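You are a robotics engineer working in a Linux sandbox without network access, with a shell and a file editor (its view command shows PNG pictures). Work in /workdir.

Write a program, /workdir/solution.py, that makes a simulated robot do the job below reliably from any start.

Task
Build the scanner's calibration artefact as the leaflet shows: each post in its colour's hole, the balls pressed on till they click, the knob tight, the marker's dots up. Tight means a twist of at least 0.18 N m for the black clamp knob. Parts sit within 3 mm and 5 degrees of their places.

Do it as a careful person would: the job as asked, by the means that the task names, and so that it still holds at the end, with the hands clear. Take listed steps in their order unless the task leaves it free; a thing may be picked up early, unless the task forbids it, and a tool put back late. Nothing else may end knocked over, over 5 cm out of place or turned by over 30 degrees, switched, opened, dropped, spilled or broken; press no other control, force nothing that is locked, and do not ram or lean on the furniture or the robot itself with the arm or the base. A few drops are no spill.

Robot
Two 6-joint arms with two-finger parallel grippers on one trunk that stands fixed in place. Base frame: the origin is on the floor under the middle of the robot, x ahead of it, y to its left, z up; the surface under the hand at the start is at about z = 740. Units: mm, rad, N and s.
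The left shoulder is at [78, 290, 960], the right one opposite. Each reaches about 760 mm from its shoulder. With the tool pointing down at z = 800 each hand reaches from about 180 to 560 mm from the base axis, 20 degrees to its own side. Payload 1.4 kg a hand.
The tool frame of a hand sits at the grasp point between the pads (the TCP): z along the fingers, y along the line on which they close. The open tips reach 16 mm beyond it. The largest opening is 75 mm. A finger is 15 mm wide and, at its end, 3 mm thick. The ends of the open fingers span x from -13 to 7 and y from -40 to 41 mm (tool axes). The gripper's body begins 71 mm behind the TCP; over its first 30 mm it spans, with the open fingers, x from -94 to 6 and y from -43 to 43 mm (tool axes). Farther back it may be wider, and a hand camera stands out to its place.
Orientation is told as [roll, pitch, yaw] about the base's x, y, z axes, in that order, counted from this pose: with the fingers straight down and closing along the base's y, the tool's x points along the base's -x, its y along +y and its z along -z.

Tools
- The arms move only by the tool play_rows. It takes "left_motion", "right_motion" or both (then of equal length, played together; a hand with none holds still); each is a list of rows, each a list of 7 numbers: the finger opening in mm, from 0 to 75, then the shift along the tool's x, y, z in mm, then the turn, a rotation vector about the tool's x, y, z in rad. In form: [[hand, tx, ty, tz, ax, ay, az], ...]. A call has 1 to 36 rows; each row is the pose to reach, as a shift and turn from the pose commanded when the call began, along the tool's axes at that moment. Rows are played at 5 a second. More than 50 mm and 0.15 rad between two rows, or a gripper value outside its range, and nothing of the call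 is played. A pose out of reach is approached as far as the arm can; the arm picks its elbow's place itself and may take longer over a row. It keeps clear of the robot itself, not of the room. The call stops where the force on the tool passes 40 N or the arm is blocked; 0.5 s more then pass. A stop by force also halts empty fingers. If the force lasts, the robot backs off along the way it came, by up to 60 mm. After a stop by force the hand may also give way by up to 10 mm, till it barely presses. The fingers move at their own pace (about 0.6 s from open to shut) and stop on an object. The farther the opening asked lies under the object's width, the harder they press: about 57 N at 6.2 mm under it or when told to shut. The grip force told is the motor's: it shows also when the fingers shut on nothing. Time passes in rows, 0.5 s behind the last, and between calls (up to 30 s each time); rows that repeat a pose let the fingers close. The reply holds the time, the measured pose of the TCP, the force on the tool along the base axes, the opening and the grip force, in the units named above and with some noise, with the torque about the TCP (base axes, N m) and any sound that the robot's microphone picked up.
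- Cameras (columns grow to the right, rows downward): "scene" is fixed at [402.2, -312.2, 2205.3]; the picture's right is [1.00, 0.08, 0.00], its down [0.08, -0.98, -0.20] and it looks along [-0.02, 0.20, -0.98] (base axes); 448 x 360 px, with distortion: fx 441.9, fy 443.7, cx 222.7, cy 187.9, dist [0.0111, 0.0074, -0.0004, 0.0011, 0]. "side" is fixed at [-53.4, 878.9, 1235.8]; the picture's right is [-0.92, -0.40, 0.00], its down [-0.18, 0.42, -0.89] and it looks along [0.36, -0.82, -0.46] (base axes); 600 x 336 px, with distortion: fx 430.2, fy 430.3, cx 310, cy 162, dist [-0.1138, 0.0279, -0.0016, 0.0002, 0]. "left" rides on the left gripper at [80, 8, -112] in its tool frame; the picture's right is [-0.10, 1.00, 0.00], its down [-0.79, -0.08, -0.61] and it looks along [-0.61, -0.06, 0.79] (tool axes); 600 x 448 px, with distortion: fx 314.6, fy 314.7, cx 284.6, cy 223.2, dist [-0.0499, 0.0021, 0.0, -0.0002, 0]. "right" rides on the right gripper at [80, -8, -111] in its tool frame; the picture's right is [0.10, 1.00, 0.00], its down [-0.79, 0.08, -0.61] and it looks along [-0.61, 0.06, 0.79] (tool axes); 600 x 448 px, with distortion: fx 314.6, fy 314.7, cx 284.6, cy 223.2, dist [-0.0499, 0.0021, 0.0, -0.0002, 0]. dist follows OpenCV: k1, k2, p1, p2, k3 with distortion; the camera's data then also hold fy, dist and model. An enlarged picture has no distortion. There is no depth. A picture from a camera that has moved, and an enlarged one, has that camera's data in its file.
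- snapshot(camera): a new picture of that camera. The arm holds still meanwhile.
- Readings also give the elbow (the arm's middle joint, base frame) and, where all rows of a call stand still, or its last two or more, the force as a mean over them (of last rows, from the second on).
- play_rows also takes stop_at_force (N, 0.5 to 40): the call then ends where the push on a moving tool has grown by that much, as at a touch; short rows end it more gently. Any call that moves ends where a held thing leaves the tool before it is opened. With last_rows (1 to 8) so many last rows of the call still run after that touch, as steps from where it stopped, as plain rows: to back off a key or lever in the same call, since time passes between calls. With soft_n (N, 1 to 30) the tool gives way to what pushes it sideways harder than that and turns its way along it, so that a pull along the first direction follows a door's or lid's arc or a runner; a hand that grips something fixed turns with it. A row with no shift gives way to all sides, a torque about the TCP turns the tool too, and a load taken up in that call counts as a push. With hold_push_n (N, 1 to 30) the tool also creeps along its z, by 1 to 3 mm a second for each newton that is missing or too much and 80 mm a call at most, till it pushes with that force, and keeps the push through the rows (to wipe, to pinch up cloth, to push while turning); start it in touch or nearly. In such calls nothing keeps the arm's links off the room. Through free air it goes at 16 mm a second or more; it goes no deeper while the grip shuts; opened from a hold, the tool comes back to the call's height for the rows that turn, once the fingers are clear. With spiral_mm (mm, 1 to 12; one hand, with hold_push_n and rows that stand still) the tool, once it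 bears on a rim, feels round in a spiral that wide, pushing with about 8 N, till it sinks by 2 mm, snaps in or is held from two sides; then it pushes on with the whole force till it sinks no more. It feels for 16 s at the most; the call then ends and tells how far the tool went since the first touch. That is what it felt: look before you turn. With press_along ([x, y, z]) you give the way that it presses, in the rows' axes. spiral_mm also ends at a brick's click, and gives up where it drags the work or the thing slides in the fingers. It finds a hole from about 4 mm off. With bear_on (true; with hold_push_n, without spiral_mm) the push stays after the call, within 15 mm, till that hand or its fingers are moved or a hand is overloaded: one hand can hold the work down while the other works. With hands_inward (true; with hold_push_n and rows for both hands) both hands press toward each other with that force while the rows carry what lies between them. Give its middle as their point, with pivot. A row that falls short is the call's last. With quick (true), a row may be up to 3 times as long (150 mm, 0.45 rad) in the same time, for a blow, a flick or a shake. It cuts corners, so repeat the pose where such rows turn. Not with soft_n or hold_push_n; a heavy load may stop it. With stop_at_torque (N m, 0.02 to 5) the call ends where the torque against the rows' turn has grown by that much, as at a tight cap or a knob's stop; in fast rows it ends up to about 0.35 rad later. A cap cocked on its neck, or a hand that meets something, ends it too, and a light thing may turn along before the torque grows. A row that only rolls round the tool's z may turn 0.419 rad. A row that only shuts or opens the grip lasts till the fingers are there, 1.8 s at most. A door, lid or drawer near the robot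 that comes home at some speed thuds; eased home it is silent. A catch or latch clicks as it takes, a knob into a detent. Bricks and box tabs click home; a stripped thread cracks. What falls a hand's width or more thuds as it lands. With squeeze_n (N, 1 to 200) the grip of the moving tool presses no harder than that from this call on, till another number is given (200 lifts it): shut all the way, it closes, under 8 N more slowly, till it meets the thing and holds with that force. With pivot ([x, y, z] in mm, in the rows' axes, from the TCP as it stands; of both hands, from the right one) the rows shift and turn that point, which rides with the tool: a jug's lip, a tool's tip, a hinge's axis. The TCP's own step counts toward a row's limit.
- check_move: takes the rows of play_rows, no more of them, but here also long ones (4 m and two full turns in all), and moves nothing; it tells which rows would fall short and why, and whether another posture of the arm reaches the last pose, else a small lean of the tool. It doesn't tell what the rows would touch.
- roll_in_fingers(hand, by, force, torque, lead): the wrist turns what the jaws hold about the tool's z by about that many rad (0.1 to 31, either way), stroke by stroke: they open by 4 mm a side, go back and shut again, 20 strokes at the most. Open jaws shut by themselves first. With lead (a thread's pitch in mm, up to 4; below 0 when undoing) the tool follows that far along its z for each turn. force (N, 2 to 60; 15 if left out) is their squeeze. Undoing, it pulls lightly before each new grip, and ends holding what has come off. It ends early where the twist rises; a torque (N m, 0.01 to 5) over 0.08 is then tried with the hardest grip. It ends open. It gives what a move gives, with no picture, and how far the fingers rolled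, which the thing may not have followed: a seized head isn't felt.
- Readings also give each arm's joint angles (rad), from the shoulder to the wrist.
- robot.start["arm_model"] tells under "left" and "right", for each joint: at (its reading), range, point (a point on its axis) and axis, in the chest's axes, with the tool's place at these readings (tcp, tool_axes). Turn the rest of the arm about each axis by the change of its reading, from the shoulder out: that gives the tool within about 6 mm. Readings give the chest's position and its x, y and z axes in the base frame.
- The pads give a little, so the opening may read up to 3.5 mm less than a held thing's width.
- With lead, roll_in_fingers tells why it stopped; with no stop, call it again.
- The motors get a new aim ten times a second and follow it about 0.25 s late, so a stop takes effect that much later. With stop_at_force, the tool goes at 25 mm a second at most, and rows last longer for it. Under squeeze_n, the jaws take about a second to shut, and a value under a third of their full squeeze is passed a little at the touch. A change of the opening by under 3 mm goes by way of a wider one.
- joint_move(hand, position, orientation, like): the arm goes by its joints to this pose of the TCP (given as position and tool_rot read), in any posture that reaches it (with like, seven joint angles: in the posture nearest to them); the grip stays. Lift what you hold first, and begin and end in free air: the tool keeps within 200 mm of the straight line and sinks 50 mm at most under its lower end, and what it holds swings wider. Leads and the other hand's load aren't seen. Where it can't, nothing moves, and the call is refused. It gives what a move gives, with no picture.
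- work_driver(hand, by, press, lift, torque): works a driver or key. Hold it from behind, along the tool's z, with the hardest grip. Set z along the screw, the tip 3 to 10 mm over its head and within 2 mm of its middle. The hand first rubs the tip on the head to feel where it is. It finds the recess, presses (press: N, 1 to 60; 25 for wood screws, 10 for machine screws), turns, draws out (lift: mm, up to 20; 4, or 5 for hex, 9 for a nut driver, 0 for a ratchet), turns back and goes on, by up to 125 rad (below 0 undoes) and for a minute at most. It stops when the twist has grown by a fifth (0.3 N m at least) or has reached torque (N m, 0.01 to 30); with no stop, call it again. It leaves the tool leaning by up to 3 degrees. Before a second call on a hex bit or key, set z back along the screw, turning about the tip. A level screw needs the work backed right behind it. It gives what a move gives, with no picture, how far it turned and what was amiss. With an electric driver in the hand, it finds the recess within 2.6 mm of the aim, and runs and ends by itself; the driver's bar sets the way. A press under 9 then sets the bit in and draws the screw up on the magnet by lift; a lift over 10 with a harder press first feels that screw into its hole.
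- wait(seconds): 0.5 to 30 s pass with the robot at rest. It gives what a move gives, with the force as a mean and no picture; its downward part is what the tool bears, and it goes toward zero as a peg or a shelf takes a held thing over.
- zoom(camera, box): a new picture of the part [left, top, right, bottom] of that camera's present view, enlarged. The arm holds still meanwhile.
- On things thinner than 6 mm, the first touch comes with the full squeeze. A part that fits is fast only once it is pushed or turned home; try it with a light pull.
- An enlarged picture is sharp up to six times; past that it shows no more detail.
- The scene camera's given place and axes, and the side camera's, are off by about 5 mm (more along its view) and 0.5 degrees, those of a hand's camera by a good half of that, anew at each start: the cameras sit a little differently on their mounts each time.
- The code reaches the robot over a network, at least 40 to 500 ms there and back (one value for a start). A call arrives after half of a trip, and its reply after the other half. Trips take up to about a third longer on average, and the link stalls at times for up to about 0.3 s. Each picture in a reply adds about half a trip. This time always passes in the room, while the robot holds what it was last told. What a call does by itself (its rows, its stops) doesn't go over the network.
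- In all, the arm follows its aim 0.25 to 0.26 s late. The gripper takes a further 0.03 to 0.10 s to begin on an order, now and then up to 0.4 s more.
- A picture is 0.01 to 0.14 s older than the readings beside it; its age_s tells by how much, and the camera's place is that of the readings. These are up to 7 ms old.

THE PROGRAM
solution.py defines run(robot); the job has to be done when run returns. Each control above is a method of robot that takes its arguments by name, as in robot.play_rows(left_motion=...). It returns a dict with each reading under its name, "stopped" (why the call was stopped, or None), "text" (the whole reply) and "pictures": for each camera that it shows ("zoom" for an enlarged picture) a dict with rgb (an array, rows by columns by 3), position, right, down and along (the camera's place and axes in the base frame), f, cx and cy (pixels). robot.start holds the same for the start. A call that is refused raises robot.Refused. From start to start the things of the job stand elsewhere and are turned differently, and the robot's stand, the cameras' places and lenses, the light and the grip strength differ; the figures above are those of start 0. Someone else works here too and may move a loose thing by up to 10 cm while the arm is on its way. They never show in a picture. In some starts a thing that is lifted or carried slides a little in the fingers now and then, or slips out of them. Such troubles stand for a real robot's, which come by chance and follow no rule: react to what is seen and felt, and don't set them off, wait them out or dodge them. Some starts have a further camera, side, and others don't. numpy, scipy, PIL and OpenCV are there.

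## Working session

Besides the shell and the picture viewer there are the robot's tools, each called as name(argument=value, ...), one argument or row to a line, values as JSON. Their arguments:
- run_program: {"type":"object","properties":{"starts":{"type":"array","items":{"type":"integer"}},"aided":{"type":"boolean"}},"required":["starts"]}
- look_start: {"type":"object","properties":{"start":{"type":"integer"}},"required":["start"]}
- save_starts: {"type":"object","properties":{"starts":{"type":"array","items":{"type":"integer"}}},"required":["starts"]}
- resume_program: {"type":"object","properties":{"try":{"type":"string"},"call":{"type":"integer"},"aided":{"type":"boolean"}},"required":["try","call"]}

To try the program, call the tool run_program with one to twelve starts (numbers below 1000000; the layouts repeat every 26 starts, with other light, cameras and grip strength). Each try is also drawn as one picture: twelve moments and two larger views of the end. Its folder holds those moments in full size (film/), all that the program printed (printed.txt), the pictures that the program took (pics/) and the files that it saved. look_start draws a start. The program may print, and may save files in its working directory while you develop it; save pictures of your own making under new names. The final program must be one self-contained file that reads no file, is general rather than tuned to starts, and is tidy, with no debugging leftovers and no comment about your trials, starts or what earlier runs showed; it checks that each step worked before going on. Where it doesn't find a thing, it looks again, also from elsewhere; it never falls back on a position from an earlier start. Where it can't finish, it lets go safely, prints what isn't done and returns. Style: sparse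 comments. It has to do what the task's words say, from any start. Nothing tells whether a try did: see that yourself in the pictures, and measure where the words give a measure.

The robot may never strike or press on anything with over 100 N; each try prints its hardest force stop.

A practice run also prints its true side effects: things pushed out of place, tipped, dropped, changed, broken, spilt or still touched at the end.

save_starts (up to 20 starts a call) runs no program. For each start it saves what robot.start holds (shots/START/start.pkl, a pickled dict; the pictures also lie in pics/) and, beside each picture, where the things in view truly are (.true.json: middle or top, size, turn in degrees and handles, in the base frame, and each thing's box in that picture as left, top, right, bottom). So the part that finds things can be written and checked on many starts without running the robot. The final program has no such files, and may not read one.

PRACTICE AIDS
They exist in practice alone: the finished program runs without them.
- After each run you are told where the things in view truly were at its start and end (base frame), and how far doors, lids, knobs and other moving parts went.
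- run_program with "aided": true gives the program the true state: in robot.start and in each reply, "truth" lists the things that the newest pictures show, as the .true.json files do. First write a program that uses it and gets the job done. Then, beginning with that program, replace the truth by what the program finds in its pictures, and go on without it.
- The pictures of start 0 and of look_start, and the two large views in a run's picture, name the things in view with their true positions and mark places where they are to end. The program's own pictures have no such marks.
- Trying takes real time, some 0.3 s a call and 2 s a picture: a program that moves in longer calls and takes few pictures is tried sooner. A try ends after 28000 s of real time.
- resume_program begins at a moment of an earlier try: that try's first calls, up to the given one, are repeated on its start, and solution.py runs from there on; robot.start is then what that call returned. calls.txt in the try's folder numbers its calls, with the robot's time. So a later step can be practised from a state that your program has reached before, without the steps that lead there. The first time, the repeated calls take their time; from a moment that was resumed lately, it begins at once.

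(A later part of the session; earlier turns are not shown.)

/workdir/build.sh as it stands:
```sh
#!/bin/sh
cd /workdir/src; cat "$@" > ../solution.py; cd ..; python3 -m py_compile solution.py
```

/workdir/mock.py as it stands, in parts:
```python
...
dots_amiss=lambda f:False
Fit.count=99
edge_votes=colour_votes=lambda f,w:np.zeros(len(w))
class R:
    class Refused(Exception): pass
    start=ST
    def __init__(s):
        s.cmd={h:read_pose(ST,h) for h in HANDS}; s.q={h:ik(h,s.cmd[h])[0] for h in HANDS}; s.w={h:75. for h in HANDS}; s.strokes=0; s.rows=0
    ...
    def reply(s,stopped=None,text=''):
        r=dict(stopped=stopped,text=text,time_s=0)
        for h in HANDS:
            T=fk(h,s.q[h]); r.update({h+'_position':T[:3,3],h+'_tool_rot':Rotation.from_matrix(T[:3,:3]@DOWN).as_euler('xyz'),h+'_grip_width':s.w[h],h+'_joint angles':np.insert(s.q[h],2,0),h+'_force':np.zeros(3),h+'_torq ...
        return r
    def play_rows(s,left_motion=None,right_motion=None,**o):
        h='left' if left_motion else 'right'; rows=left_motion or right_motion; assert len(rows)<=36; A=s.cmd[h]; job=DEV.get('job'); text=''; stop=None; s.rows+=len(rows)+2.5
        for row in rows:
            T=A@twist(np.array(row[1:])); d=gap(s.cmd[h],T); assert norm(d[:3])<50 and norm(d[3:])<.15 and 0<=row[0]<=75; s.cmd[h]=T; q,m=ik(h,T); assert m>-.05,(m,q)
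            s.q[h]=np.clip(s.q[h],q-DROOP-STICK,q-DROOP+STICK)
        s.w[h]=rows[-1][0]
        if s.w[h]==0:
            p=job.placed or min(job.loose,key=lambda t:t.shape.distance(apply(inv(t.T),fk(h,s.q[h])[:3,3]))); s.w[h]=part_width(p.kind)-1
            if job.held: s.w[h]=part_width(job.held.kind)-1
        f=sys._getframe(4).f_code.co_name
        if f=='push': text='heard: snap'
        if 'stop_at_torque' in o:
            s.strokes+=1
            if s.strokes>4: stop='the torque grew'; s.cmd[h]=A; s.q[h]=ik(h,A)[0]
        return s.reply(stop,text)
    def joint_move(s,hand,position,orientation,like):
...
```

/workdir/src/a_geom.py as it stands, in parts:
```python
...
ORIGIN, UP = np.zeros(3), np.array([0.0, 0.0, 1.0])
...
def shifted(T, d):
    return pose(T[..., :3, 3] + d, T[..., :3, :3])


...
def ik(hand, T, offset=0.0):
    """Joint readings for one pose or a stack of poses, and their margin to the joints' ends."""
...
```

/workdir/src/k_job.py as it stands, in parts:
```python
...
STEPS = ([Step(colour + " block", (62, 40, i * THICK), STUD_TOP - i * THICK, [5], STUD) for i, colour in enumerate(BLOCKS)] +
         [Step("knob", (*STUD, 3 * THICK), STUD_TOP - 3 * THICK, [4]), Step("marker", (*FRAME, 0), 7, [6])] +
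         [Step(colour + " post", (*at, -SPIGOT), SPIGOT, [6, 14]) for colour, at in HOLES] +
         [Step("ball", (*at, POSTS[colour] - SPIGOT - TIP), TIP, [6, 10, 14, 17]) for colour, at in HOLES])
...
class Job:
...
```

```bash
cd /workdir; sed -n 381,729p src/k_job.py
```

```text
        return poses[cost.argmin()] if np.isfinite(cost).any() else None

    # Handling

    def fetch(self, step, enough):
        """Shut a hand on the part that is to move next."""
        for _ in range(6):
            move = self.choose(step, enough)
            move.arm.grip = move.width
            if self.spot(move.arm, move.part, (move.part.T @ move.grip)[:3, :3]):
                break
        arm, part, T = move.arm, move.part, move.part.T @ move.grip
        part.inspected, part.set_aside = False, move.target is not None
        tips, heights = apply(T, hand_shape(move.width).skin)[:, 2].min(), apply(part.T, part.shape.skin)[:, 2]
        hover, rise = shifted(T, (heights.max() - tips + 20) * UP), np.clip(8 + heights.min() - tips, 0, 7)
        self.travel(arm, hover)
        arm.settle(hover)
        arm.glide(shifted(T, rise * UP))
        fit = self.sight(arm, part, 6)
        if fit.support > 0.8 * ENOUGH[family(part.kind)] and fit.count > 25:
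            part.T = self.eyes[arm].T @ fit.T
        T = part.T @ move.grip
        note("around", gap(shifted(T, rise * UP), arm.T) * [1, 1, 1, 57, 57, 57], fit.count)  # dev
        if norm((T - arm.T)[:2, 3]) > 10:
            arm.glide(shifted(arm.T, 15 * UP))
            arm.glide(shifted(T, 15 * UP))
        if arm.close_in(T, not is_round(part.kind)) < 8:
            arm.squeeze(0.0)
        note("shut", arm.width, gap(T, arm.T) * [1, 1, 1, 57, 57, 57])  # dev
        if abs(arm.width - part_width(part.kind)) > 4.5:
            arm.barred.append(T)
            raise Trouble(f"the fingers missed the {part.kind}")
        self.held, self.holder, self.source = part, arm, part.T
        self.plain, self.depth = 0.0, DEPTH.get(family(part.kind), 0.0)
        self.H = squared(part.kind, inv(arm.T) @ part.T)
        return move

    def lift(self):
        lying = self.held.kind == "ball" and self.held.T[2, 2] < 0.9
        self.holder.glide(shifted(self.holder.T, 35 * UP))
        self.sight_held(3, spin=0.1 * lying)

    def let_go(self, arm, kind):
        arm.relax()
        arm.squeeze(opening(kind, 0.6))
        self.held = None
        arm.glide(shifted(arm.T, 45 * UP))

    def rest_for(self, target):
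        """Where to rest the held part: at target or nearly, else anywhere free, else where it came from."""
        part, choices = self.held, []
        if target is not None:
            middle, closing = pose(apply(target, part.shape.middle)), (target @ inv(self.H))[:3, 1]
            choices = [[middle @ pose(R=rz(yaw) @ turn(tilt * closing)) @ inv(middle) @ target for yaw in yaws for tilt in tilts]
                       for yaws, tilts in (([0], [0]), ([-0.25, -0.12, 0.12, 0.25], [0]), ([-0.12, 0, 0.12], [-0.06, 0.06]))]
        relief = Relief(self.things())
        spots = free_spots(part.kind, self.things(), relief)
        choices += [rest_poses(part.kind, R, spots, relief) for R in RESTS[family(part.kind)][:2]]
        stances = (self.stance(poses, care=care) for poses in choices if poses for care in (0.3, -0.6))
        return next((T for T in stances if T is not None), self.source)

    def put_down(self, target=None):
        arm, part, T = self.holder, self.held, self.rest_for(target)
        self.travel(arm, arm.raised(T @ inv(self.H), 28))
        self.sight_held(4)
        arm.settle(T @ inv(self.H), 16)
        for depth in (2, 9):
            arm.dip(self.H[:3, 3], self.height(T) + depth, touch=True)
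            if self.height(T) > -depth:
                break
        note("put down", T[:3, 3], T[2, 2], target is not None and gap(target, T)[:3], self.height(T))  # dev
        part.T = shifted(T, ((arm.T @ self.H)[:3, 3] - T[:3, 3]) * [1, 1, 0])
        self.let_go(arm, part.kind)

    # Fitting

    def height(self, goal, point=(0, 0, 0)):
        return apply(self.holder.T @ self.H, point)[2] - apply(goal, point)[2]

    def measure(self, step, slack, seated=False):
        """The held part's goal, from a look at both it and the base, and its point that meets the base first."""
        arm, part = self.holder, self.held
        part.T = arm.T @ self.H
        picture = self.eyes[arm].picture(part.middle - (0.3 * part.shape.reach + 4) * UP, 2 * part.shape.reach + 50)
        self.sight_held(slack, picture, seated)
        B = self.sight_base(arm, step.mate + step.entry * UP, [part], [picture])
        part.T = arm.T @ self.H
        goal = step.goal(B, part.T)
        dev_rel(self, step, goal, "seated" if seated else "look")  # dev
        return goal, apply(inv(goal) @ B, step.mate)

    def aim(self, step, miss):
        """Hover with the held part just over its place, and line it up by sight, so that q1 alone takes it in."""
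        arm, within = self.holder, AIM[family(step.kind)]
        for look in range(6):
            goal, tip = self.measure(step, 4 if look == 0 else 1)
            gate = shifted(goal, rz(heading(arm.T) + np.pi) @ [*miss, step.entry - 1])
            T, point, target = gate @ inv(self.H), apply(self.H, tip), apply(gate, tip)
            yaw = None if is_round(step.kind) else T
            dq = arm.correction(point, target, yaw)[0]
            tilt = angle((arm.at(arm.q + arm.slack + dq) @ self.H)[:3, 2], gate[:3, 2])
            note("aim", target - apply(arm.T, point), np.degrees(dq), np.degrees(tilt))  # dev
            if self.snapped(step):
                break
            if norm(gap(arm.T, T)[:3]) > 60 or norm(gap(arm.T, T)[3:]) > 0.26:
                raise Trouble(f"the {step.kind} is far from its place")
            if look < 3 and tilt > (0.05 if step.kind == "ball" else 0.024) * (1 + look / 4) and arm.settle(T, 17):
                continue
            before, clear = arm.q, 6.5 + 4 * abs(np.sin(lean_of(T)))
            over = min(self.height(gate, tip), dq[1] * arm.lever(point))
            if not clear < over < clear + 9:
                arm.dip(point, over - clear - 4)
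            arm.nudge(point, target, yaw, within + 0.04 * look)
            if norm(gap(arm.at(before), arm.at(arm.q))[:3]) < (5 + look) * within:
                break
        return goal

    def snapped(self, step):
        return step.kind == "ball" and self.holder.clicked

    def sink(self, step, goal):
        """Work the held part down into its place; where it sticks, the wrist wiggles under a light push."""
        arm, stuck, end = self.holder, 0, KNOB_RISE * (step.kind == "knob")
        for _ in range(14):
            before = self.height(goal)
            inside = before < step.entry - 5
            if before < end + 2 or stuck > 1 + 2 * inside or self.snapped(step):
                break
            if inside and before > end + 9:
                arm.glide(shifted(arm.T, -min(before + 2, 16) * UP), 4)
            if before - self.height(goal) < 4:
                arm.push(self.H[:3, 3], 4 + stuck, roll=0.8 if is_round(step.kind) else 1.0 + 0.4 * stuck)
                arm.relax()
            stuck += before - self.height(goal) < 0.7
            note("sink", self.height(goal) - step.entry, self.height(goal), stuck)  # dev
            dev_rel(self, step, goal, "shaken")  # dev

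    def press(self, step):
        for force in step.forces:
            if force == step.forces[0] or not self.snapped(step):
                self.holder.push(self.H[:3, 3], force, shake=force < 14)
                note("pressed", force)  # dev
        self.holder.relax()

    def back_out(self, step, level):
        """Lift the held part off its place. A post on the rim shows by its seeming level how its distance is misjudged."""
        arm = self.holder
        slope = unit(self.eyes[arm].T[:3, 3] - self.held.middle)[2]
        note("touch", level, slope, self.depth)  # dev
        if level < -4:
            return arm.glide(shifted(arm.T, (12 - level) * UP))
        if level < 4 and family(step.kind) == "post":
            self.depth = np.clip(self.depth + 0.5 * level * slope / (slope ** 2 + 0.08), -4, 3)
        arm.dip(self.H[:3, 3], min(level, 0) - 11)

    def seat(self, step, goal=None):
        """Put the held part in its place, unless it has engaged at goal already; it is still held afterwards."""
        arm, arm.clicked = self.holder, False
        for miss in MISSES:
            if goal is None:
                goal = self.aim(step, miss)
                if not self.snapped(step):
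                    arm.dip(self.H[:3, 3], self.height(goal) - step.entry + 6, touch=True)
                note("pecked", (arm.T @ self.H - goal)[:3, 3] - step.entry * UP)  # dev
                dev_rel(self, step, goal, "pecked")  # dev
            self.sink(step, goal)
            if self.height(goal) < min(8, step.entry - 3):
                self.press(step)
            if self.snapped(step):
                return
            goal, _ = self.measure(step, 3, seated=True)
            level = self.height(goal) - step.entry
            note("IN PLACE?", gap(goal, self.held.T) * [1, 1, 1, 57, 57, 57], step.holds(goal, self.held.T, self.eyes[arm].T))  # dev
            if level < -3.8 if step.kind == "knob" else step.kind != "ball" and step.holds(goal, self.held.T, self.eyes[arm].T):
                return
            self.back_out(step, level)
            goal = None
        arm.barred.append(arm.T)
        raise Trouble(f"the {step.kind} does not go in")

    def confirm(self, arm, step, part):
        """See that a part which was let go sits in its place."""
        for look in range(3):
            if look:
                arm.glide(shifted(arm.T @ pose(R=rz(0.2 * (-1) ** look)), 10 * UP))
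            seen, T, goal = self.sight_placed(arm, step, part, 0.04)
            if seen and step.holds(goal, T, self.eyes[arm].T) and (step.kind != "ball" or arm.clicked):
                return
        self.placed = None
        if not seen:
            raise Lost(f"the {part.kind} has left its place")
        part.T, part.inspected = T, True
        raise Trouble(f"the {part.kind} is not home")

    # The knob

    def turning_stance(self, part):
        """The arm, the grip and the first and last yaw of a long stroke about the stud."""
        relief, yaws = Relief(self.things(part)), np.radians(np.arange(360, -360, -6))
        foot, options = apply(self.base.T, [*STUD, 3 * THICK]), []
        for arm, lean, care in itertools.product(self.arms, np.radians(np.arange(0, 49, 6)), (3.0, 1.4, 0.6)):
            G = pose(18.5 * UP, tool_axes(0, lean)) @ pose([1, 0, -7])
            run = longest(np.isfinite(stance_cost(arm, relief, pose(foot, rz(yaws)) @ G, 50, 0, care)))
            if len(run) > 4:
                options.append((min(len(run), 34) - 14 * lean + 14 * np.log(care), arm, G, yaws[run[0]], yaws[run[-1]]))
        if not options:
            raise Trouble("no hand can turn the knob")
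        return max(options, key=lambda o: o[0])[1:]

    def grasp_knob(self, arm, step, part, hold):
        """Shut the fingers on the knob on its stud; hold is the tool's pose about its foot. Returns where that foot is."""
        seen, T, goal = self.sight_placed(arm, step, part, 0.01)
        if not seen or norm((T - goal)[:2, 3]) > 7:
            return None
        part.T = pose(goal[:3, 3] + np.clip(T[2, 3] - goal[2, 3], 0, KNOB_RISE) * UP)
        if norm((part.T @ hold - arm.T)[:3, 3]) > 3.5 and arm.close_in(part.T @ hold, False) > 8:
            raise Trouble("the fingers do not get round the knob")
        arm.squeeze(0.0)
        if abs(arm.width - part_width("knob")) > 4:
            raise Trouble("the fingers missed the knob")
        return part.T[:3, 3]

    def tighten(self, step, part):
        """Screw the knob down, feeling its torque. Once it resists, a new grip goes on in small turns till it is tight."""
        arm, G, first, last = self.turning_stance(part)
        note("turning", arm.hand, np.degrees([first, last, np.arccos(-G[2, 2])]))  # dev
        arm.grip, hard, turned = 50, 0, 0.0
        self.travel(arm, pose(part.T[:3, 3] + 40 * UP, rz(first)) @ G)

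        def sweep(start, end, sink):
            yaws = np.linspace(start, end, 2 + int(abs(end - start) / 0.11))[1:, None]
            return arm.follow(arm.solve(pose(foot - sink * (first - yaws) / (first - last) * UP, rz(yaws[:, 0])) @ G))

        while turned < 10 * 2 * np.pi and hard < 9:
            foot, yaw = self.grasp_knob(arm, step, part, pose(R=rz(first)) @ G), first
            if foot is None:
                if turned:
                    raise Trouble("the hand has lost sight of the knob")
                self.placed = None
                raise Lost("the knob has left the stud")
            while yaw > last + 0.1:
                start, yaw = yaw, max(last, yaw - (0.25 if hard else 0.75))
                stopped, torque = sweep(start, yaw, 3.0), arm.reply[arm.hand + "_torque"][2]
                turned += start - yaw
                note("stroke", np.degrees(first - yaw), np.degrees(turned), torque, hard, stopped or "")  # dev
                if hard and not stopped and torque > max(0.42 - 0.06 * hard, 0.22):
                    self.let_go(arm, "knob")
                    return arm
                hard = hard + 1 if stopped or torque > 0.22 else 0
                if stopped or hard == 1:
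                    break
            arm.relax()
            arm.squeeze(50)
            sweep(yaw, first, 0.0)
        raise Trouble("the knob does not get tight")

    # The job

    def place(self, step, enough):
        """Take a part to its place and let it go, or else to a rest on its way there."""
        goal = None
        if not self.held:
            move = self.fetch(step, enough)
            goal = step.goal(self.base.T, move.part.T)
            if move.target is not None or not step.engaged(goal, move.part.T):
                goal = None
                self.lift()
            if move.target is not None:
                return self.put_down(move.target)
        arm, part = self.holder, self.held
        if goal is None:
            stances = (self.stance(self.base.T @ step.T, LEANS.get(step.kind, 0.25), care) for care in (1.0, 0.3, -0.6))
            T = next((T for T in stances if T is not None), None) if part.kind == step.kind else None
            if T is None:
                return self.put_down()
            self.travel(arm, arm.raised(shifted(T, step.entry * UP) @ inv(self.H), 24))
        try:
            self.seat(step, goal)
        except Trouble:
            if self.held and not self.snapped(step):
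                raise
        part.T = arm.T @ self.H if self.held else step.goal(self.base.T, part.T)
        self.placed = part
        self.let_go(arm, part.kind)

    def build(self, step, enough):
        if not self.placed:
            self.place(step, enough)
        part = self.placed
        if part:
            self.confirm(self.tighten(step, part) if step.kind == "knob" else self.holder, step, part)
            self.loose, self.placed = [t for t in self.loose if t is not part], None
            self.built.append(step)
            keep("final", step=STEPS.index(step), truth=tru(step.kind), base=tru("base"), call=DEV["robot"].n)  # dev

    def withdraw(self):
        """Lift the hands off whatever they are at."""
        for arm in self.arms:
            if not arm.parked:
                arm.relax()
                if not (self.held and self.holder is arm):
                    arm.squeeze(min(75, max(arm.grip, arm.width + 14)))
                if arm.T[2, 3] < 930:
                    arm.glide(shifted(arm.T, 45 * UP))

    def recover(self, trouble, again):
        self.withdraw()
        self.check_hold()
        if isinstance(trouble, Lost):
            self.park()
            self.survey()
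        elif self.held and again:
            self.put_down()

    def prepare(self):
        for arm in self.arms:
            arm.play([PARK] * 3)
        for _ in range(3):
            self.park()
            self.survey()
            if all([self.calibrate(arm) for arm in self.arms]):
                return
        raise Trouble("the hands' cameras do not find the base")

    def finish(self, step):
        trouble, count = None, 0
        for arm in self.arms:
            arm.barred = []
        for attempt in range(20):
            try:
                if trouble:
                    self.recover(trouble, count % 2 == 0)
                trouble = None
                self.build(step, 10 + 4 * (attempt - count))
            except (Trouble, self.robot.Refused) as error:
                trouble, count = error, count + 1
                note("TROUBLE", repr(error), tru(step.kind))  # dev
                save(self, f"trouble{DEV['robot'].n}", trouble=repr(error))  # dev
            if step in self.built:
                return
        raise Trouble(f"gave up on the {step.kind}: {trouble}")

    def close(self):
        """Put down what is held and take the hands away."""
        for action in (self.withdraw, self.check_hold, lambda: self.held and self.put_down(), self.park):
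            try:
                action()
            except (Trouble, self.robot.Refused) as error:
                print("While clearing away:", error)
```

```bash
cd /workdir; cat src/x_dev.py src/z_run.py; cat src/h_world.py
```

```text
import pickle, time, sys
np.set_printoptions(precision=2, suppress=True, linewidth=220)
LOG = []
DEV = {}
def note(*a):
    r = DEV.get('robot')
    print(f"[{r.n if r else 0}]", *[f"{v:.2f}" if isinstance(v, float) else v for v in a], file=DEV.setdefault('out', None) or DEV.__setitem__('out', open('notes.txt', 'w')) or DEV['out'], flush=True)
def keep(tag, **k):
    LOG.append(dict(tag=tag, **k))
class Pk(pickle.Pickler):
    def persistent_id(self, o):
        if isinstance(o, Counted): return ('robot', 0)
        if isinstance(o, type) and globals().get(o.__name__) is o: return ('class', o.__name__)
        if isinstance(o, Step): return ('step', STEPS.index(o))
        if isinstance(o, Shape):
            for k, s in SHAPES.items():
                if s is o: return ('shape', k)
class Up(pickle.Unpickler):
    def persistent_load(self, p):
        return {'robot': lambda k: DEV.get('robot'), 'class': lambda k: globals()[k], 'shape': lambda k: SHAPES[k], 'step': lambda k: STEPS[k]}[p[0]](p[1])
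def dump():
    pickle.dump(LOG, open('log.pkl', 'wb'))
def save(job, name, **more):
    job.more = more; job.call = DEV['robot'].n
    with open(name + '.pkl', 'wb') as f: Pk(f).dump(job)
    note('SAVED', name)
def load_job(f):
    job = Up(open('/workdir/runs/' + f + '.pkl', 'rb')).load()
    if 'robot' in DEV: DEV['robot'].n = job.call
    for arm, eye in job.eyes.items():
        if not hasattr(eye, 'told'):
            st = pickle.load(open('/workdir/shots/%s/start.pkl' % f.split('/')[0].split('start')[1], 'rb'))
            eye.told = inv(eye.lens.T) @ read_pose(st, arm.hand)
    return job
def extra(r):
    return ' | '.join(l for l in r['text'].split('\n') if not l.startswith(('stops so far', 'left_', 'right_', 'chest', 'time_s', 'left joints', 'right joints')))
CAP = dict(calls=1500, minutes=48, step=260)
class Cap(Exception): pass
class StepCap(Exception): pass
FAILED = []
def dev_step(job, step):
    import traceback
    r, i = DEV['robot'], STEPS.index(step)
    if step in job.built or (i < 4 and any(k < i for k in FAILED)) or (i >= 10 and i - 5 in FAILED): return False
    r.budget, n0 = r.n + CAP['step'] + 100 * (i == 3), r.n
    note('STEP', i, step.kind, round((time.time() - r.t0) / 60, 1), 'min')
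    try:
        job.finish(step)
        save(job, f'done{i}')
        print(i, end=f':{r.n - n0} ')
    except Cap: raise
    except Exception as e:
        FAILED.append(i)
        note('FAILED', i, repr(e))
        print(f'{i}:FAILED({type(e).__name__})', end=' ')
        if not isinstance(e, (Trouble, StepCap)):
            note(traceback.format_exc()); print(traceback.format_exc()[-400:])
        r.budget, job.placed = r.n + 90, None
        try: job.close()
        except Cap: raise
        except Exception as e: note('close failed', repr(e)); job.held = None
    r.budget = 1e9
    return False
class Counted:
    def __init__(self, robot):
        self.t0 = time.time(); self.budget = 1e9; self._r = robot; self.n = 0; self.start = robot.start; self.Refused = robot.Refused; DEV['robot'] = self; self.truth = robot.start.get('truth')
    def __getattr__(self, k):
        f = getattr(self._r, k)
        def g(**kw):
            if self.n >= CAP['calls'] or time.time() - self.t0 > 60 * CAP['minutes']: raise Cap()
            if self.n >= self.budget:
                self.budget = self.n + 90
                raise StepCap()
            self.n += 1
            r = f(**kw)
            if k in ('play_rows', 'joint_move'):
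                for h in HANDS:
                    if h + '_motion' in kw or kw.get('hand') == h:
                        d = np.delete(r[h + '_joint angles'], 2) - joints_at(h, read_pose(r, h), np.delete(r[h + '_joint angles'], 2))
                        keep('q', call=self.n, hand=h, q=np.array(r[h + '_joint angles']), force=r[h + '_force'], width=r[h + '_grip_width'], t=r['time_s'], d=d, torque=r[h + '_torque'], rows=kw.get(h + '_motion', [])[-1:])
                        if np.abs(d).max() > 0.02: note('QDIFF', np.degrees(d))
            if r.get('truth'): self.truth = r['truth']
            for p in r.get('pictures', {}).values(): p['call'] = self.n
            if k not in ('snapshot', 'zoom', 'check_move') and extra(r).strip(): note('   reply', k, extra(r)[:260])
            return r
        return g
_pi = Picture.__init__
def _pinit(self, data, cast):
    _pi(self, data, cast); self.call = data.get('call')
Picture.__init__ = _pinit
_fi = Fit.__init__
def _finit(self, pictures, shape, guess, sigma, others=(), search=0.0):
    _fi(self, pictures, shape, guess, sigma, others, search)
    if getattr(pictures[0], 'call', None):
        name = lambda s: next((k for k, v in SHAPES.items() if v is s), None) or ('hand' if len(s.solids) == 7 else 'asm')
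        keep(sys._getframe(1).f_code.co_name, calls=[p.call for p in pictures], cast=pictures[0].cast, kind=name(shape), n=len(shape.solids), guess=guess, sigma=sigma, X=self.T,
             support=self.support, others=[(name(s), T, len(s.solids), float(s.skin[:, 1][s.skin[:, 2] > 10].max() * 2 - 4.4) if name(s) == 'hand' else 0) for s, T in others], cam=pictures[0].T, middle=shape.middle)
Fit.__init__ = _finit
NAMES = {'artefact base': 'base', 'long post': 'blue post', 'medium post': 'yellow post', 'short post': 'red post', 'large step block': 'grey block',
         'medium step block': 'orange block', 'small step block': 'green block', 'dot marker block': 'marker', 'reference ball': 'ball', 'black clamp knob': 'knob'}
def tru(name):
    t = [(x['centre'], x.get('yaw'), x.get('tilt')) for x in DEV['robot'].truth or [] if NAMES.get(x['name']) == name]
    return t
def dev_rel(job, step, goal, what):
    arm = job.holder; T = arm.T @ job.H; m = SHAPES[step.kind].middle
    keep('rel', what=what, step=STEPS.index(step), call=DEV['robot'].n, T=T, goal=goal, cam=job.eyes[arm].T, tool=arm.T, truth=tru(step.kind), base=tru('base'), depth=job.depth, hand=arm.hand)


def run(robot):
    robot = Counted(robot)  # dev
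    job = Job(robot)
    try:
        job.prepare()
        save(job, "cal")  # dev
        for step in STEPS:
            if not dev_step(job, step): continue  # dev
            job.finish(step)
    except (Trouble, robot.Refused) as error:
        print("Stopped:", error)
    except Cap:  # dev
        return print("CAPPED after", len(job.built))  # dev
    finally:  # dev
        dump()  # dev
    job.close()
    left = [step.kind for step in STEPS if step not in job.built]
    print("Not done: " + ", ".join(left) if left else "The artefact is built.")


class Thing:
    def __init__(self, kind, T):
        self.kind, self.shape, self.T = kind, SHAPES[kind], T
        self.inspected, self.set_aside = False, False

    @property
    def middle(self):
        return apply(self.T, self.shape.middle)


class Eye:
    """A hand's camera, and the calibration of its arm from sightings of things that were surveyed."""

    def __init__(self, robot, arm):
        self.robot, self.arm, self.sightings = robot, arm, []
        data = robot.start["pictures"][arm.hand]
        self.lens, self.cast = View(data), colour_cast(data["rgb"])
        self.told = inv(self.lens.T) @ read_pose(robot.start, arm.hand)
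        fit = Fit([Picture(data, self.cast)], finger_shape(arm.width), inv(arm.mount), [2.0] * 3 + [0.004] * 3, search=5)
        arm.mount = inv(fit.T)
        # The offsets are small, and with the arm's shift they leave the fingers about right in the middle of the table.
        points, axes, T = arm_frames(arm.hand, ik(arm.hand, pose([380, 170 * SIDE[arm.hand], 800], DOWN))[0])
        errors = np.eye(9)
        errors[6:, :6] = np.cross(axes, T[:3, 3] - points).T
        self.prior = errors.T @ np.diag(np.array([0.01, 0.01, 0.01, 0.06, 0.03, 0.05, 14, 12, 5]) ** -2) @ errors

    @property
    def T(self):
        return self.arm.T @ self.arm.mount

    def picture(self, at=None, span=None):
        """A picture from the hand; with at and span (mm), an enlarged one of that spot."""
        hand, lens = self.arm.hand, self.lens
        if at is None:
            reply = self.robot.snapshot(camera=hand)
        else:
            P = apply(inv(self.T), at)
            half = lens.size / 2 * np.clip(span * lens.f[0] / abs(P[2]) / lens.size[1], 0.2, 1.0)
            middle = np.clip(lens.pixel(P), half, lens.size - half)
            corners = [int(v) for v in (*(middle - half), *(middle + half))]
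            reply = self.robot.zoom(camera=hand, box=corners)
        self.arm.listen(reply)
        picture = Picture(reply["pictures"][hand if at is None else "zoom"], self.cast)
        before = self.arm.T  # dev
        self.arm.q = joints_at(hand, picture.T @ self.told, self.arm.q)
        if norm(gap(before, self.arm.T)[:3]) > 0.7: note("CREPT", self.arm.T[:3, 3] - before[:3, 3])  # dev
        picture.T = self.T
        return picture

    def hiding(self, things=()):
        """The hand and these things, in the camera's axes."""
        back = inv(self.T)
        return [(hand_shape(round(self.arm.width)), inv(self.arm.mount))] + [(t.shape, back @ t.T) for t in things]

    def learn(self, seen, known, noise):
        """Fit the arm's offsets anew, with one more thing seen at one pose (camera axes) and known at another."""
        arm = self.arm
        self.sightings = [s for s in self.sightings if np.abs(s[0] - arm.q).max() > 0.12 or s[3][3] != noise[3]]
        self.sightings.append((arm.q + arm.slack, arm.mount @ seen, known, np.array(noise, float)))
        x = np.r_[arm.offset, arm.shift]
        for stage in range(5):
            A, b = self.prior, -self.prior @ x
            for q, X, W, sigma in self.sightings:
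                points, axes, T = arm_frames(arm.hand, q + x[:6])
                S = T @ X
                J = np.c_[np.vstack([np.cross(axes, S[:3, 3] - points).T, axes.T]), np.eye(6)[:, :3]] / sigma[:, None]
                e = np.r_[W[:3, 3] - S[:3, 3] - x[6:], turn_of(W @ inv(S))] / sigma
                w = 1 / (1 + e @ e / 30) if stage > 1 else 1.0
                A, b = A + w * J.T @ J, b + w * J.T @ e
            x += np.linalg.solve(A, b)
        arm.offset, arm.shift = x[:6], x[6:]


def wide_fit(picture, shape, guess, others, search, rolls, sizes):
    """The best of several fits, started turned about the line of sight and nearer or farther."""
    middle, starts = apply(guess, shape.middle), []
    for roll, size in itertools.product(rolls, sizes):
        T = shifted(pose(R=turn(roll * unit(middle))) @ guess, (size - 1) * middle)
        trace = Trace(picture, shape, T, others)
        if len(trace.P) > 8:
            score, grid = trace.shifts(search * trace.scale)
            mid = trace.uv.mean(0)
            starts.append((score.max(), pose(R=swing(picture.ray(mid), picture.ray(mid + grid[score.argmax()]))) @ T))
    fits = []
    for T in [T for _, T in sorted(starts, key=lambda s: -s[0])[:3]] or [guess]:
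        for _ in range(2):
            fit = Fit([picture], shape, T, [15] * 3 + [0.08] * 3, others)
            T = fit.T
        fits.append(fit)
    return max(fits, key=lambda f: f.support)


# The way that a ball's collar points. Votes are for each of a set of ways, in the camera's axes.

WAYS = directions(3000)[600:]


def in_view(fit, P):
    seen = fit.pictures[0].inside(fit.pictures[0].pixel(P), 2)
    for other, S in fit.others:
        back = inv(S)
        seen &= other.first_hit(back[:3, 3], apply(back, P), 1.0)[0] > 1.01
    return seen


def edge_votes(fit, ways):
    """Sharp edges along the collar's rim and sides."""
    picture, centre = fit.pictures[0], apply(fit.T, BALL_Z * UP)
    scale, sight, D = picture.f[0] / norm(centre), unit(centre), ways[:, None]
    u, a = unit(np.cross(D, sight)), np.linspace(0, 2 * np.pi, 32, endpoint=False)[:, None]
    out = np.cos(a) * u + np.sin(a) * np.cross(D, u)
    sides = [h * D + s * COLLAR * u for h in (15.0, 16.3, 17.6, 18.9) for s in (-1, 1)]
    P, along = np.hstack([BALL_Z * D + COLLAR * out, *sides]), np.hstack([np.cross(D, out), *[D] * 8])
    length = np.c_[1.57 * ((out @ sight < 0) | (D @ sight < 0)), np.full((len(D), 8), 2.0)]
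    beside = np.linalg.norm(np.cross(P, sight), axis=-1) - BALL_R
    length *= (np.abs(beside) > 0.3 + 2.5 / scale) & ((beside > 0) | (P @ sight < 0))
    length[length > 0] *= in_view(fit, centre + P[length > 0])
    uv = picture.pixel(centre + P)
    tangent = (picture.pixel(centre + P + along) - uv) / scale
    normal, near = unit(tangent)[..., ::-1] * [1, -1], max(1.0, 0.5 * scale)

    def slope(k):
        a, b = (sample(picture.vivid, uv + (k + d) * normal) for d in (-1, 1))
        return np.sqrt(((a - b) ** 2).mean(-1)) / (4 + 0.024 * (a + b).mean(-1))

    edge = np.maximum(np.max([slope(k) for k in (-near, 0, near)], 0) - 0.35 * (slope(-near - 3) + slope(near + 3)), 0)
    return ((edge / (1 + edge) - np.where(beside > 0, 0.2, 0.35)) * length * np.linalg.norm(tangent, axis=-1)).sum(1)


def colour_votes(fit, ways):
    """Colours beside the sphere that are no mere shade of its surroundings."""
    picture, centre = fit.pictures[0], apply(fit.T, BALL_Z * UP)
    ring = circle(np.zeros(3), centre, 1.0, 0.07)[0]
    P = np.arange(BALL_R + 0.7, BALL_R + 5.6, 0.7)[:, None, None] * ring
    close, far = (np.log(sample(picture.smooth, picture.pixel(centre + Q)) + 8) for Q in (P, np.array([24 * ring, 27 * ring])))
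    d = close[:, None] - np.vstack([np.roll(far, k, 1) for k in range(-10, 11, 5)])
    light = d.mean(-1)
    odd = (3 * d.var(-1) / (0.02 + 0.04 * np.abs(light)) ** 2 + (np.maximum(light, 0) / 0.08) ** 2).min(1).ravel()
    P, across = P.reshape(-1, 3), unit(np.cross(ways, centre))
    x, y, facing = unit(np.cross(centre, across)) @ P.T, across @ P.T, np.abs(ways @ unit(centre))[:, None]
    end = BALL_Z * np.sqrt(1 - facing ** 2) + facing * np.sqrt(np.maximum(COLLAR ** 2 - y * y, 0))
    return ((np.abs(y) < COLLAR) & (x > 0) & (x < end)) @ ((odd / (1 + odd) - 0.35) * in_view(fit, centre + P))


def pointed(T, way):
    """A ball's pose, turned about its centre so that its collar points that way."""
    R = swing(-T[:3, 2], way) @ T[:3, :3]
    return pose(apply(T, BALL_Z * UP) - BALL_Z * R[:, 2], R)


def dots_amiss(fit):
    """Whether the marker's large face in view is the other one than the fit has it."""
    picture, eye = fit.pictures[0], inv(fit.T)[:3, 3]
    if abs(eye[2] - 11) < 25:
        return False
    dots, gaps = (apply(fit.T, [(x, y, 22 * (eye[2] > 11)) for x in at for y in at]) for at in ((-12.9, 0, 12.9), (-6.45, 6.45)))
    dark, light = (np.median(sample(picture.smooth, picture.pixel(P)[None]).mean(-1)) for P in (dots, gaps))
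    note("dots", dark, light, eye[2] > 11)  # dev
    return (light > 1.2 * dark) != (eye[2] > 11)
```

```bash
cd /workdir; python3 - <<'E'
s=open('mock.py').read()
s=s.replace("h+'_torque':np.zeros(3)})","h+'_torque':np.array([0,0,0.45*(s.strokes>30 and s.w[h]<40)])})")
s=s.replace("""        if 'stop_at_torque' in o:
            s.strokes+=1
            if s.strokes>4: stop='the torque grew'; s.cmd[h]=A; s.q[h]=ik(h,A)[0]
""","""        if any(sys._getframe(k).f_code.co_name=='sweep' for k in (4,5)): s.strokes+=1
""")
open('mock.py','w').write(s)
E
sed -i 's/circle(np.zeros(3), centre/circle(ORIGIN, centre/' src/h_world.py
./build.sh $(cat lib.txt) z_run.py; nproc; (python3 mock.py 0 2>&1 | tail -8) ; tail -5 /tmp/mock/notes.txt
```

```text
2
0:53 1:48 2:33 3:FAILED(StepCap) 4:29 5:33 6:31 7:33 8:32 9:30 10:36 11:30 12:35 13:35 14:35 Not done: knob
898 calls 1437.0 s 160 cpu
[887] pressed 6
[892] sight ball 0.70 [-0.  0.  0.] [ 0. -0. -0.]
[893] base 0.70 [-0.  0.  0. -0.  0. -0.]
[893] PLACED 0.70 [  4.14   3.9  -21.35   2.49  -0.88   0.  ]
[893] SAVED done14
```

```bash
cd /workdir; grep -n "STEP 3" -A60 /tmp/mock/notes.txt | cut -c1-170 | sed -n 1,90p; sed -n '/STEP 14/,$p' /tmp/mock/notes.txt | cut -c1-170
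```

```text
112:[162] STEP 3 knob 0.40 min
113-[162] plan knob 1.00 2.81 left True (array([218., 136., 754.]), -6)
114-[168] sight knob 0.70 [ 0. -0.  0.] [-0. -0.  0.]
115-[168] level 0.00 0.00 True
116-[172] sight knob 0.70 [0. 0. 0.] [ 0.  0. -0.]
117-[172] around [-0. -0.  0. -0. -0. -0.] 99
118-[173] shut 24.65 [-0.  0.  0. -0. -0. -0.]
119-[175] held 0.70 [ 0. -0. -0.  0.  0.  0.]
120-[178] held 0.70 [ 0. -0. -0.  0. -0. -0.]
121-[179] base 0.70 [ 0.  0.  0. -0. -0. -0.]
122-[179] aim [ -6.41   3.97 -23.99] [0.   3.02 0.   0.19 0.01 0.  ] 0.18
123-[181] held 0.70 [ 0. -0. -0. -0.  0. -0.]
124-[182] base 0.70 [ 0.  0.  0.  0.  0. -0.]
125-[182] aim [ -3.16   1.96 -10.94] [0.   1.39 0.   0.07 0.   0.  ] 0.08
126-[183] pecked [ -2.88   1.78 -11.27]
127-[184]    reply play_rows heard: snap
128-[184] pressed 4
129-[186] held 0.70 [ 0. -0. -0.  0. -0.  0.]
130-[187] base 0.70 [ 0.  0. -0. -0. -0. -0.]
131-[187] IN PLACE? [  8.07   5.76 -14.86   1.93  -2.56   0.  ] True
132-[190] turning left [  72. -150.    6.]
133-[192] sight knob 0.70 [ 0.  0. -0.] [-0.  0.  0.]
134-[193] base 0.70 [-0.  0.  0. -0. -0.  0.]
135-[193] PLACED 0.70 [  8.07   5.76 -14.86   1.93  -2.56   0.  ]
136-[193] TROUBLE Lost('the knob has left the stud') []
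137-[193] SAVED trouble193
138-[198] plan knob 1.00 2.81 left True (array([218., 136., 754.]), -6)
139-[202] sight knob 0.70 [-0.  0.  0.] [0. 0. 0.]
140-[202] level 0.00 0.00 True
141-[206] sight knob 0.70 [ 0. -0. -0.] [-0. -0. -0.]
142-[206] around [-0.   -0.06 -0.    0.   -0.   -0.07] 99
143-[207] shut 24.65 [-0.   -0.06 -0.    0.   -0.   -0.07]
144-[209] held 0.70 [ 0. -0. -0. -0. -0.  0.]
145-[212] held 0.70 [ 0. -0. -0. -0.  0.  0.]
146-[213] base 0.70 [ 0.  0.  0. -0. -0. -0.]
147-[213] aim [ -6.42   3.98 -23.99] [0.   3.02 0.   0.19 0.01 0.  ] 0.18
148-[215] held 0.70 [ 0. -0. -0. -0.  0.  0.]
149-[216] base 0.70 [-0.  0.  0.  0. -0. -0.]
150-[216] aim [ -3.17   1.96 -10.94] [0.   1.39 0.   0.08 0.   0.  ] 0.08
151-[217] pecked [ -2.86   1.77 -11.27]
152-[218]    reply play_rows heard: snap
153-[218] pressed 4
154-[220] held 0.70 [ 0. -0. -0. -0.  0.  0.]
155-[221] base 0.70 [-0.  0.  0. -0.  0. -0.]
156-[221] IN PLACE? [  8.07   5.76 -14.86   1.93  -2.56   0.  ] True
157-[224] turning left [  72. -150.    6.]
158-[226] sight knob 0.70 [0. 0. 0.] [ 0. -0.  0.]
159-[227] base 0.70 [-0. -0.  0.  0.  0.  0.]
160-[227] PLACED 0.70 [  8.07   5.76 -14.86   1.93  -2.56   0.  ]
161-[227] TROUBLE Lost('the knob has left the stud') []
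162-[227] SAVED trouble227
163-[232] plan knob 1.00 2.81 left True (array([218., 136., 754.]), -6)
164-[236] sight knob 0.70 [0. 0. 0.] [ 0.  0. -0.]
165-[236] level 0.00 0.00 True
166-[240] sight knob 0.70 [-0.  0.  0.] [-0. -0. -0.]
167-[240] around [-0.   -0.06  0.   -0.    0.   -0.07] 99
168-[241] shut 24.65 [-0.   -0.06  0.   -0.    0.   -0.07]
169-[243] held 0.70 [ 0. -0. -0. -0. -0. -0.]
170-[246] held 0.70 [ 0. -0. -0.  0. -0.  0.]
171-[247] base 0.70 [ 0. -0.  0. -0. -0. -0.]
172-[247] aim [ -6.42   3.98 -23.99] [0.   3.02 0.   0.19 0.01 0.  ] 0.18
[858] STEP 14 ball 2.60 min
[858] plan ball 1.00 4.84 left True (array([204., -44., 760.]), -6)
[864] sight ball 0.70 [ 0. -0.  0.] [-0. -0.  0.]
[866] sight ball 0.70 [0. 0. 0.] [-0. -0. -0.]
[866] collar 0.00 [ 0.34  0.72 -0.6 ] []
[868] sight ball 0.70 [-0. -0.  0.] [-0.  0. -0.]
[868] collar 0.00 [ 0.34  0.72 -0.6 ] []
[870] sight ball 0.70 [ 0. -0.  0.] [-0.  0. -0.]
[870] collar 0.00 [ 0.34  0.72 -0.6 ] []
[870] level -0.00 0.00 True
[874] sight ball 0.70 [ 0. -0. -0.] [-0.  0. -0.]
[874] around [-0. -0. -0.  0. -0. -0.] 99
[875] shut 30.71 [ 0.05  0.   -0.45 -0.   -0.   -0.  ]
[877] held 0.70 [ 0. -0. -0.  0.  0. -0.]
[880] held 0.70 [ 0. -0. -0.  0.  0. -0.]
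[881] base 0.70 [ 0.  0. -0.  0. -0. -0.]
[881] aim [ -5.34   0.87 -25.08] [ 0.    3.57  0.   -0.05 -0.19  0.  ] 0.25
[884] held 0.70 [ 0. -0. -0.  0.  0. -0.]
[885] base 0.70 [ 0.  0.  0. -0. -0. -0.]
[885] aim [ -2.9    0.16 -10.81] [ 0.    1.56  0.    0.   -0.2   0.  ] 0.11
[886] pecked [ -2.73   1.48 -10.68]
[887]    reply play_rows heard: snap
[887] pressed 6
[892] sight ball 0.70 [-0.  0.  0.] [ 0. -0. -0.]
[893] base 0.70 [-0.  0.  0. -0.  0. -0.]
[893] PLACED 0.70 [  4.14   3.9  -21.35   2.49  -0.88   0.  ]
[893] SAVED done14
```

```bash
cd /workdir; python3 - <<'E'
s=open('mock.py').read()
s=s.replace("Fit.count=99","Fit.count=99\n_sp=Job.sight_placed\ndef sp(s,arm,step,part,tilt):\n    seen,T,goal=_sp(s,arm,step,part,tilt); return seen,shifted(goal,3*UP),goal\nJob.sight_placed=sp\nif len(sys.argv)>2: del STEPS[int(sys.argv[2]):]")
open('mock.py','w').write(s)
E
(python3 mock.py 0 5 2>&1 | tail -8) ; sed -n '/turning/,$p' /tmp/mock/notes.txt | cut -c1-170 | head -70
```

```text
  File "solution.py", line 2087, in place
  File "solution.py", line 1832, in fetch
  File "solution.py", line 1807, in choose
  File "solution.py", line 1791, in make_way
ValueError: max() iterable argument is empty

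Not done: grey block, orange block, green block, knob, marker
33 calls 76.9 s 5 cpu
```

```bash
cd /workdir; sed -i 's/if len(sys.argv)>2: del STEPS\[int(sys.argv\[2\]):\]/if len(sys.argv)>2: CAP["calls"]=int(sys.argv[2])/' mock.py
(python3 mock.py 0 300 2>&1 | tail -8) ; sed -n '/turning/,$p' /tmp/mock/notes.txt | cut -c1-170 | head -70
```

```text
0:53 1:48 2:33 CAPPED after 3
300 calls 533.3 s 37 cpu
[190] turning left [  72. -150.    6.]
[192] sight knob 0.70 [ 0.  0. -0.] [-0.  0.  0.]
[193] base 0.70 [-0.  0.  0. -0. -0.  0.]
[193] PLACED 0.70 [  8.07   5.76 -14.86   1.93  -2.56   0.  ]
[196] stroke 42.97 42.97 0.00 0 
[197] stroke 85.94 85.94 0.00 0 
[198] stroke 128.92 128.92 0.00 0 
[199] stroke 171.89 171.89 0.00 0 
[200] stroke 214.86 214.86 0.00 0 
[201] stroke 222.00 222.00 0.00 0 
[206] sight knob 0.70 [0. 0. 0.] [-0. -0. -0.]
[207] base 0.70 [-0. -0.  0.  0.  0.  0.]
[207] PLACED 0.70 [ 0.01  0.01  3.   -0.26  0.28  0.  ]
[209] stroke 42.97 264.97 0.00 0 
[210] stroke 85.94 307.94 0.00 0 
[211] stroke 128.92 350.92 0.00 0 
[212] stroke 171.89 393.89 0.00 0 
[213] stroke 214.86 436.86 0.00 0 
[214] stroke 222.00 444.00 0.00 0 
[219] sight knob 0.70 [0. 0. 0.] [ 0. -0.  0.]
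[220] base 0.70 [ 0.  0.  0. -0.  0.  0.]
[220] PLACED 0.70 [ 0.01  0.01  3.   -0.26  0.28  0.  ]
[222] stroke 42.97 486.97 0.00 0 
[223] stroke 85.94 529.94 0.00 0 
[224] stroke 128.92 572.92 0.00 0 
[225] stroke 171.89 615.89 0.00 0 
[226] stroke 214.86 658.86 0.00 0 
[227] stroke 222.00 666.00 0.00 0 
[232] sight knob 0.70 [0. 0. 0.] [-0. -0. -0.]
[233] base 0.70 [-0. -0. -0. -0.  0.  0.]
[233] PLACED 0.70 [ 0.01  0.01  3.   -0.26  0.28  0.  ]
[235] stroke 42.97 708.97 0.00 0 
[236] stroke 85.94 751.94 0.00 0 
[237] stroke 128.92 794.92 0.00 0 
[238] stroke 171.89 837.89 0.00 0 
[239] stroke 214.86 880.86 0.00 0 
[240] stroke 222.00 888.00 0.00 0 
[245] sight knob 0.70 [0. 0. 0.] [-0.  0.  0.]
[246] base 0.70 [-0.  0.  0.  0.  0.  0.]
[246] PLACED 0.70 [ 0.01  0.01  3.   -0.26  0.28  0.  ]
[248] stroke 42.97 930.97 0.00 0 
[249] stroke 85.94 973.94 0.00 0 
[250] stroke 128.92 1016.92 0.00 0 
[251] stroke 171.89 1059.89 0.00 0 
[252] stroke 214.86 1102.86 0.00 0 
[253] stroke 222.00 1110.00 0.00 0 
[258] sight knob 0.70 [ 0. -0.  0.] [-0. -0.  0.]
[259] base 0.70 [-0.  0.  0.  0.  0. -0.]
[259] PLACED 0.70 [ 0.01  0.01  3.   -0.26  0.28  0.  ]
[261] stroke 42.97 1152.97 0.00 0 
[262] stroke 85.94 1195.94 0.00 0 
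[263] stroke 128.92 1238.92 0.00 0 
[264] stroke 171.89 1281.89 0.00 0 
[265] stroke 214.86 1324.86 0.00 0 
[266] stroke 222.00 1332.00 0.00 0 
[271] sight knob 0.70 [ 0. -0.  0.] [0. 0. 0.]
[272] base 0.70 [-0.  0.  0. -0.  0.  0.]
[272] PLACED 0.70 [ 0.01  0.01  3.   -0.26  0.28 -0.  ]
[274] stroke 42.97 1374.97 0.00 0 
[275] stroke 85.94 1417.94 0.00 0 
[276] stroke 128.92 1460.92 0.00 0 
[277] stroke 171.89 1503.89 0.00 0 
[278] stroke 214.86 1546.86 0.00 0 
[279] stroke 222.00 1554.00 0.00 0 
[284] sight knob 0.70 [0. 0. 0.] [-0.  0. -0.]
[285] base 0.70 [-0.  0.  0.  0.  0.  0.]
[285] PLACED 0.70 [ 0.01  0.01  3.   -0.26  0.28  0.  ]
[287] stroke 42.97 1596.97 0.00 0 
[288] stroke 85.94 1639.94 0.00 0 
[289] stroke 128.92 1682.92 0.00 0 
```

```bash
cd /workdir; grep -c strokes mock.py; grep -n "strokes" mock.py | cut -c1-260; tail -12 /tmp/mock/notes.txt | cut -c1-150
```

```text
3
25:        s.cmd={h:read_pose(ST,h) for h in HANDS}; s.q={h:ik(h,s.cmd[h])[0] for h in HANDS}; s.w={h:75. for h in HANDS}; s.strokes=0; s.rows=0
30:            T=fk(h,s.q[h]); r.update({h+'_position':T[:3,3],h+'_tool_rot':Rotation.from_matrix(T[:3,:3]@DOWN).as_euler('xyz'),h+'_grip_width':s.w[h],h+'_joint angles':np.insert(s.q[h],2,0),h+'_force':np.zeros(3),h+'_torque':np.array([0,0,0.45*(s.strokes>30 
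43:        if any(sys._getframe(k).f_code.co_name=='sweep' for k in (4,5)): s.strokes+=1
[285] base 0.70 [-0.  0.  0.  0.  0.  0.]
[285] PLACED 0.70 [ 0.01  0.01  3.   -0.26  0.28  0.  ]
[287] stroke 42.97 1596.97 0.00 0 
[288] stroke 85.94 1639.94 0.00 0 
[289] stroke 128.92 1682.92 0.00 0 
[290] stroke 171.89 1725.89 0.00 0 
[291] stroke 214.86 1768.86 0.00 0 
[292] stroke 222.00 1776.00 0.00 0 
[297] sight knob 0.70 [ 0. -0.  0.] [-0. -0.  0.]
[298] base 0.70 [-0.  0.  0.  0.  0.  0.]
[298] PLACED 0.70 [ 0.01  0.01  3.   -0.26  0.28  0.  ]
[300] stroke 42.97 1818.97 0.00 0 
```

```bash
cd /workdir; sed -i 's/for k in (4,5)): s.strokes/for k in (5,6)): s.strokes/' mock.py
(python3 mock.py 0 300 2>&1 | tail -8) ; grep -A22 "stroke 214.86 880" /tmp/mock/notes.txt | cut -c1-150
```

```text
0:53 1:48 2:33 3:98 4:31 CAPPED after 5
300 calls 508.9 s 47 cpu
[239] stroke 214.86 880.86 0.00 0 
[240] stroke 222.00 888.00 0.00 0 
[245] sight knob 0.70 [0. 0. 0.] [-0.  0.  0.]
[246] base 0.70 [-0.  0.  0.  0.  0.  0.]
[246] PLACED 0.70 [ 0.01  0.01  3.   -0.26  0.28  0.  ]
[248] stroke 42.97 930.97 0.45 0 
[252] sight knob 0.70 [ 0.  0. -0.] [ 0. -0. -0.]
[253] base 0.70 [-0.  0.  0. -0.  0.  0.]
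[253] PLACED 0.70 [ 0.01  0.01  3.   -0.26  0.28 -0.  ]
[255] stroke 14.32 945.30 0.45 1 
[259] sight knob 0.70 [ 0. -0.  0.] [-0.  0. -0.]
[260] base 0.70 [-0.  0.  0. -0. -0. -0.]
[260] PLACED 0.70 [ 0.01  0.01  3.   -0.26  0.28 -0.  ]
[260] SAVED done3
[260] STEP 4 marker 0.60 min
[260] plan marker 1.00 2.42 right True (array([ 321., -250.,  757.]), 12)
[266] sight marker 0.70 [0. 0. 0.] [0. 0. 0.]
[266] level 0.00 1.24 True
[270] sight marker 0.70 [0. 0. 0.] [-0.  0.  0.]
[270] around [ 0.  0. -0.  0. -0. -0.] 99
[271] shut 43.00 [ 0.  0.  0. -0. -0. -0.]
[273] held 0.70 [ 0.  0. -0.  0. -0.  0.]
[276] held 0.70 [ 0.  0. -0. -0. -0.  0.]
```

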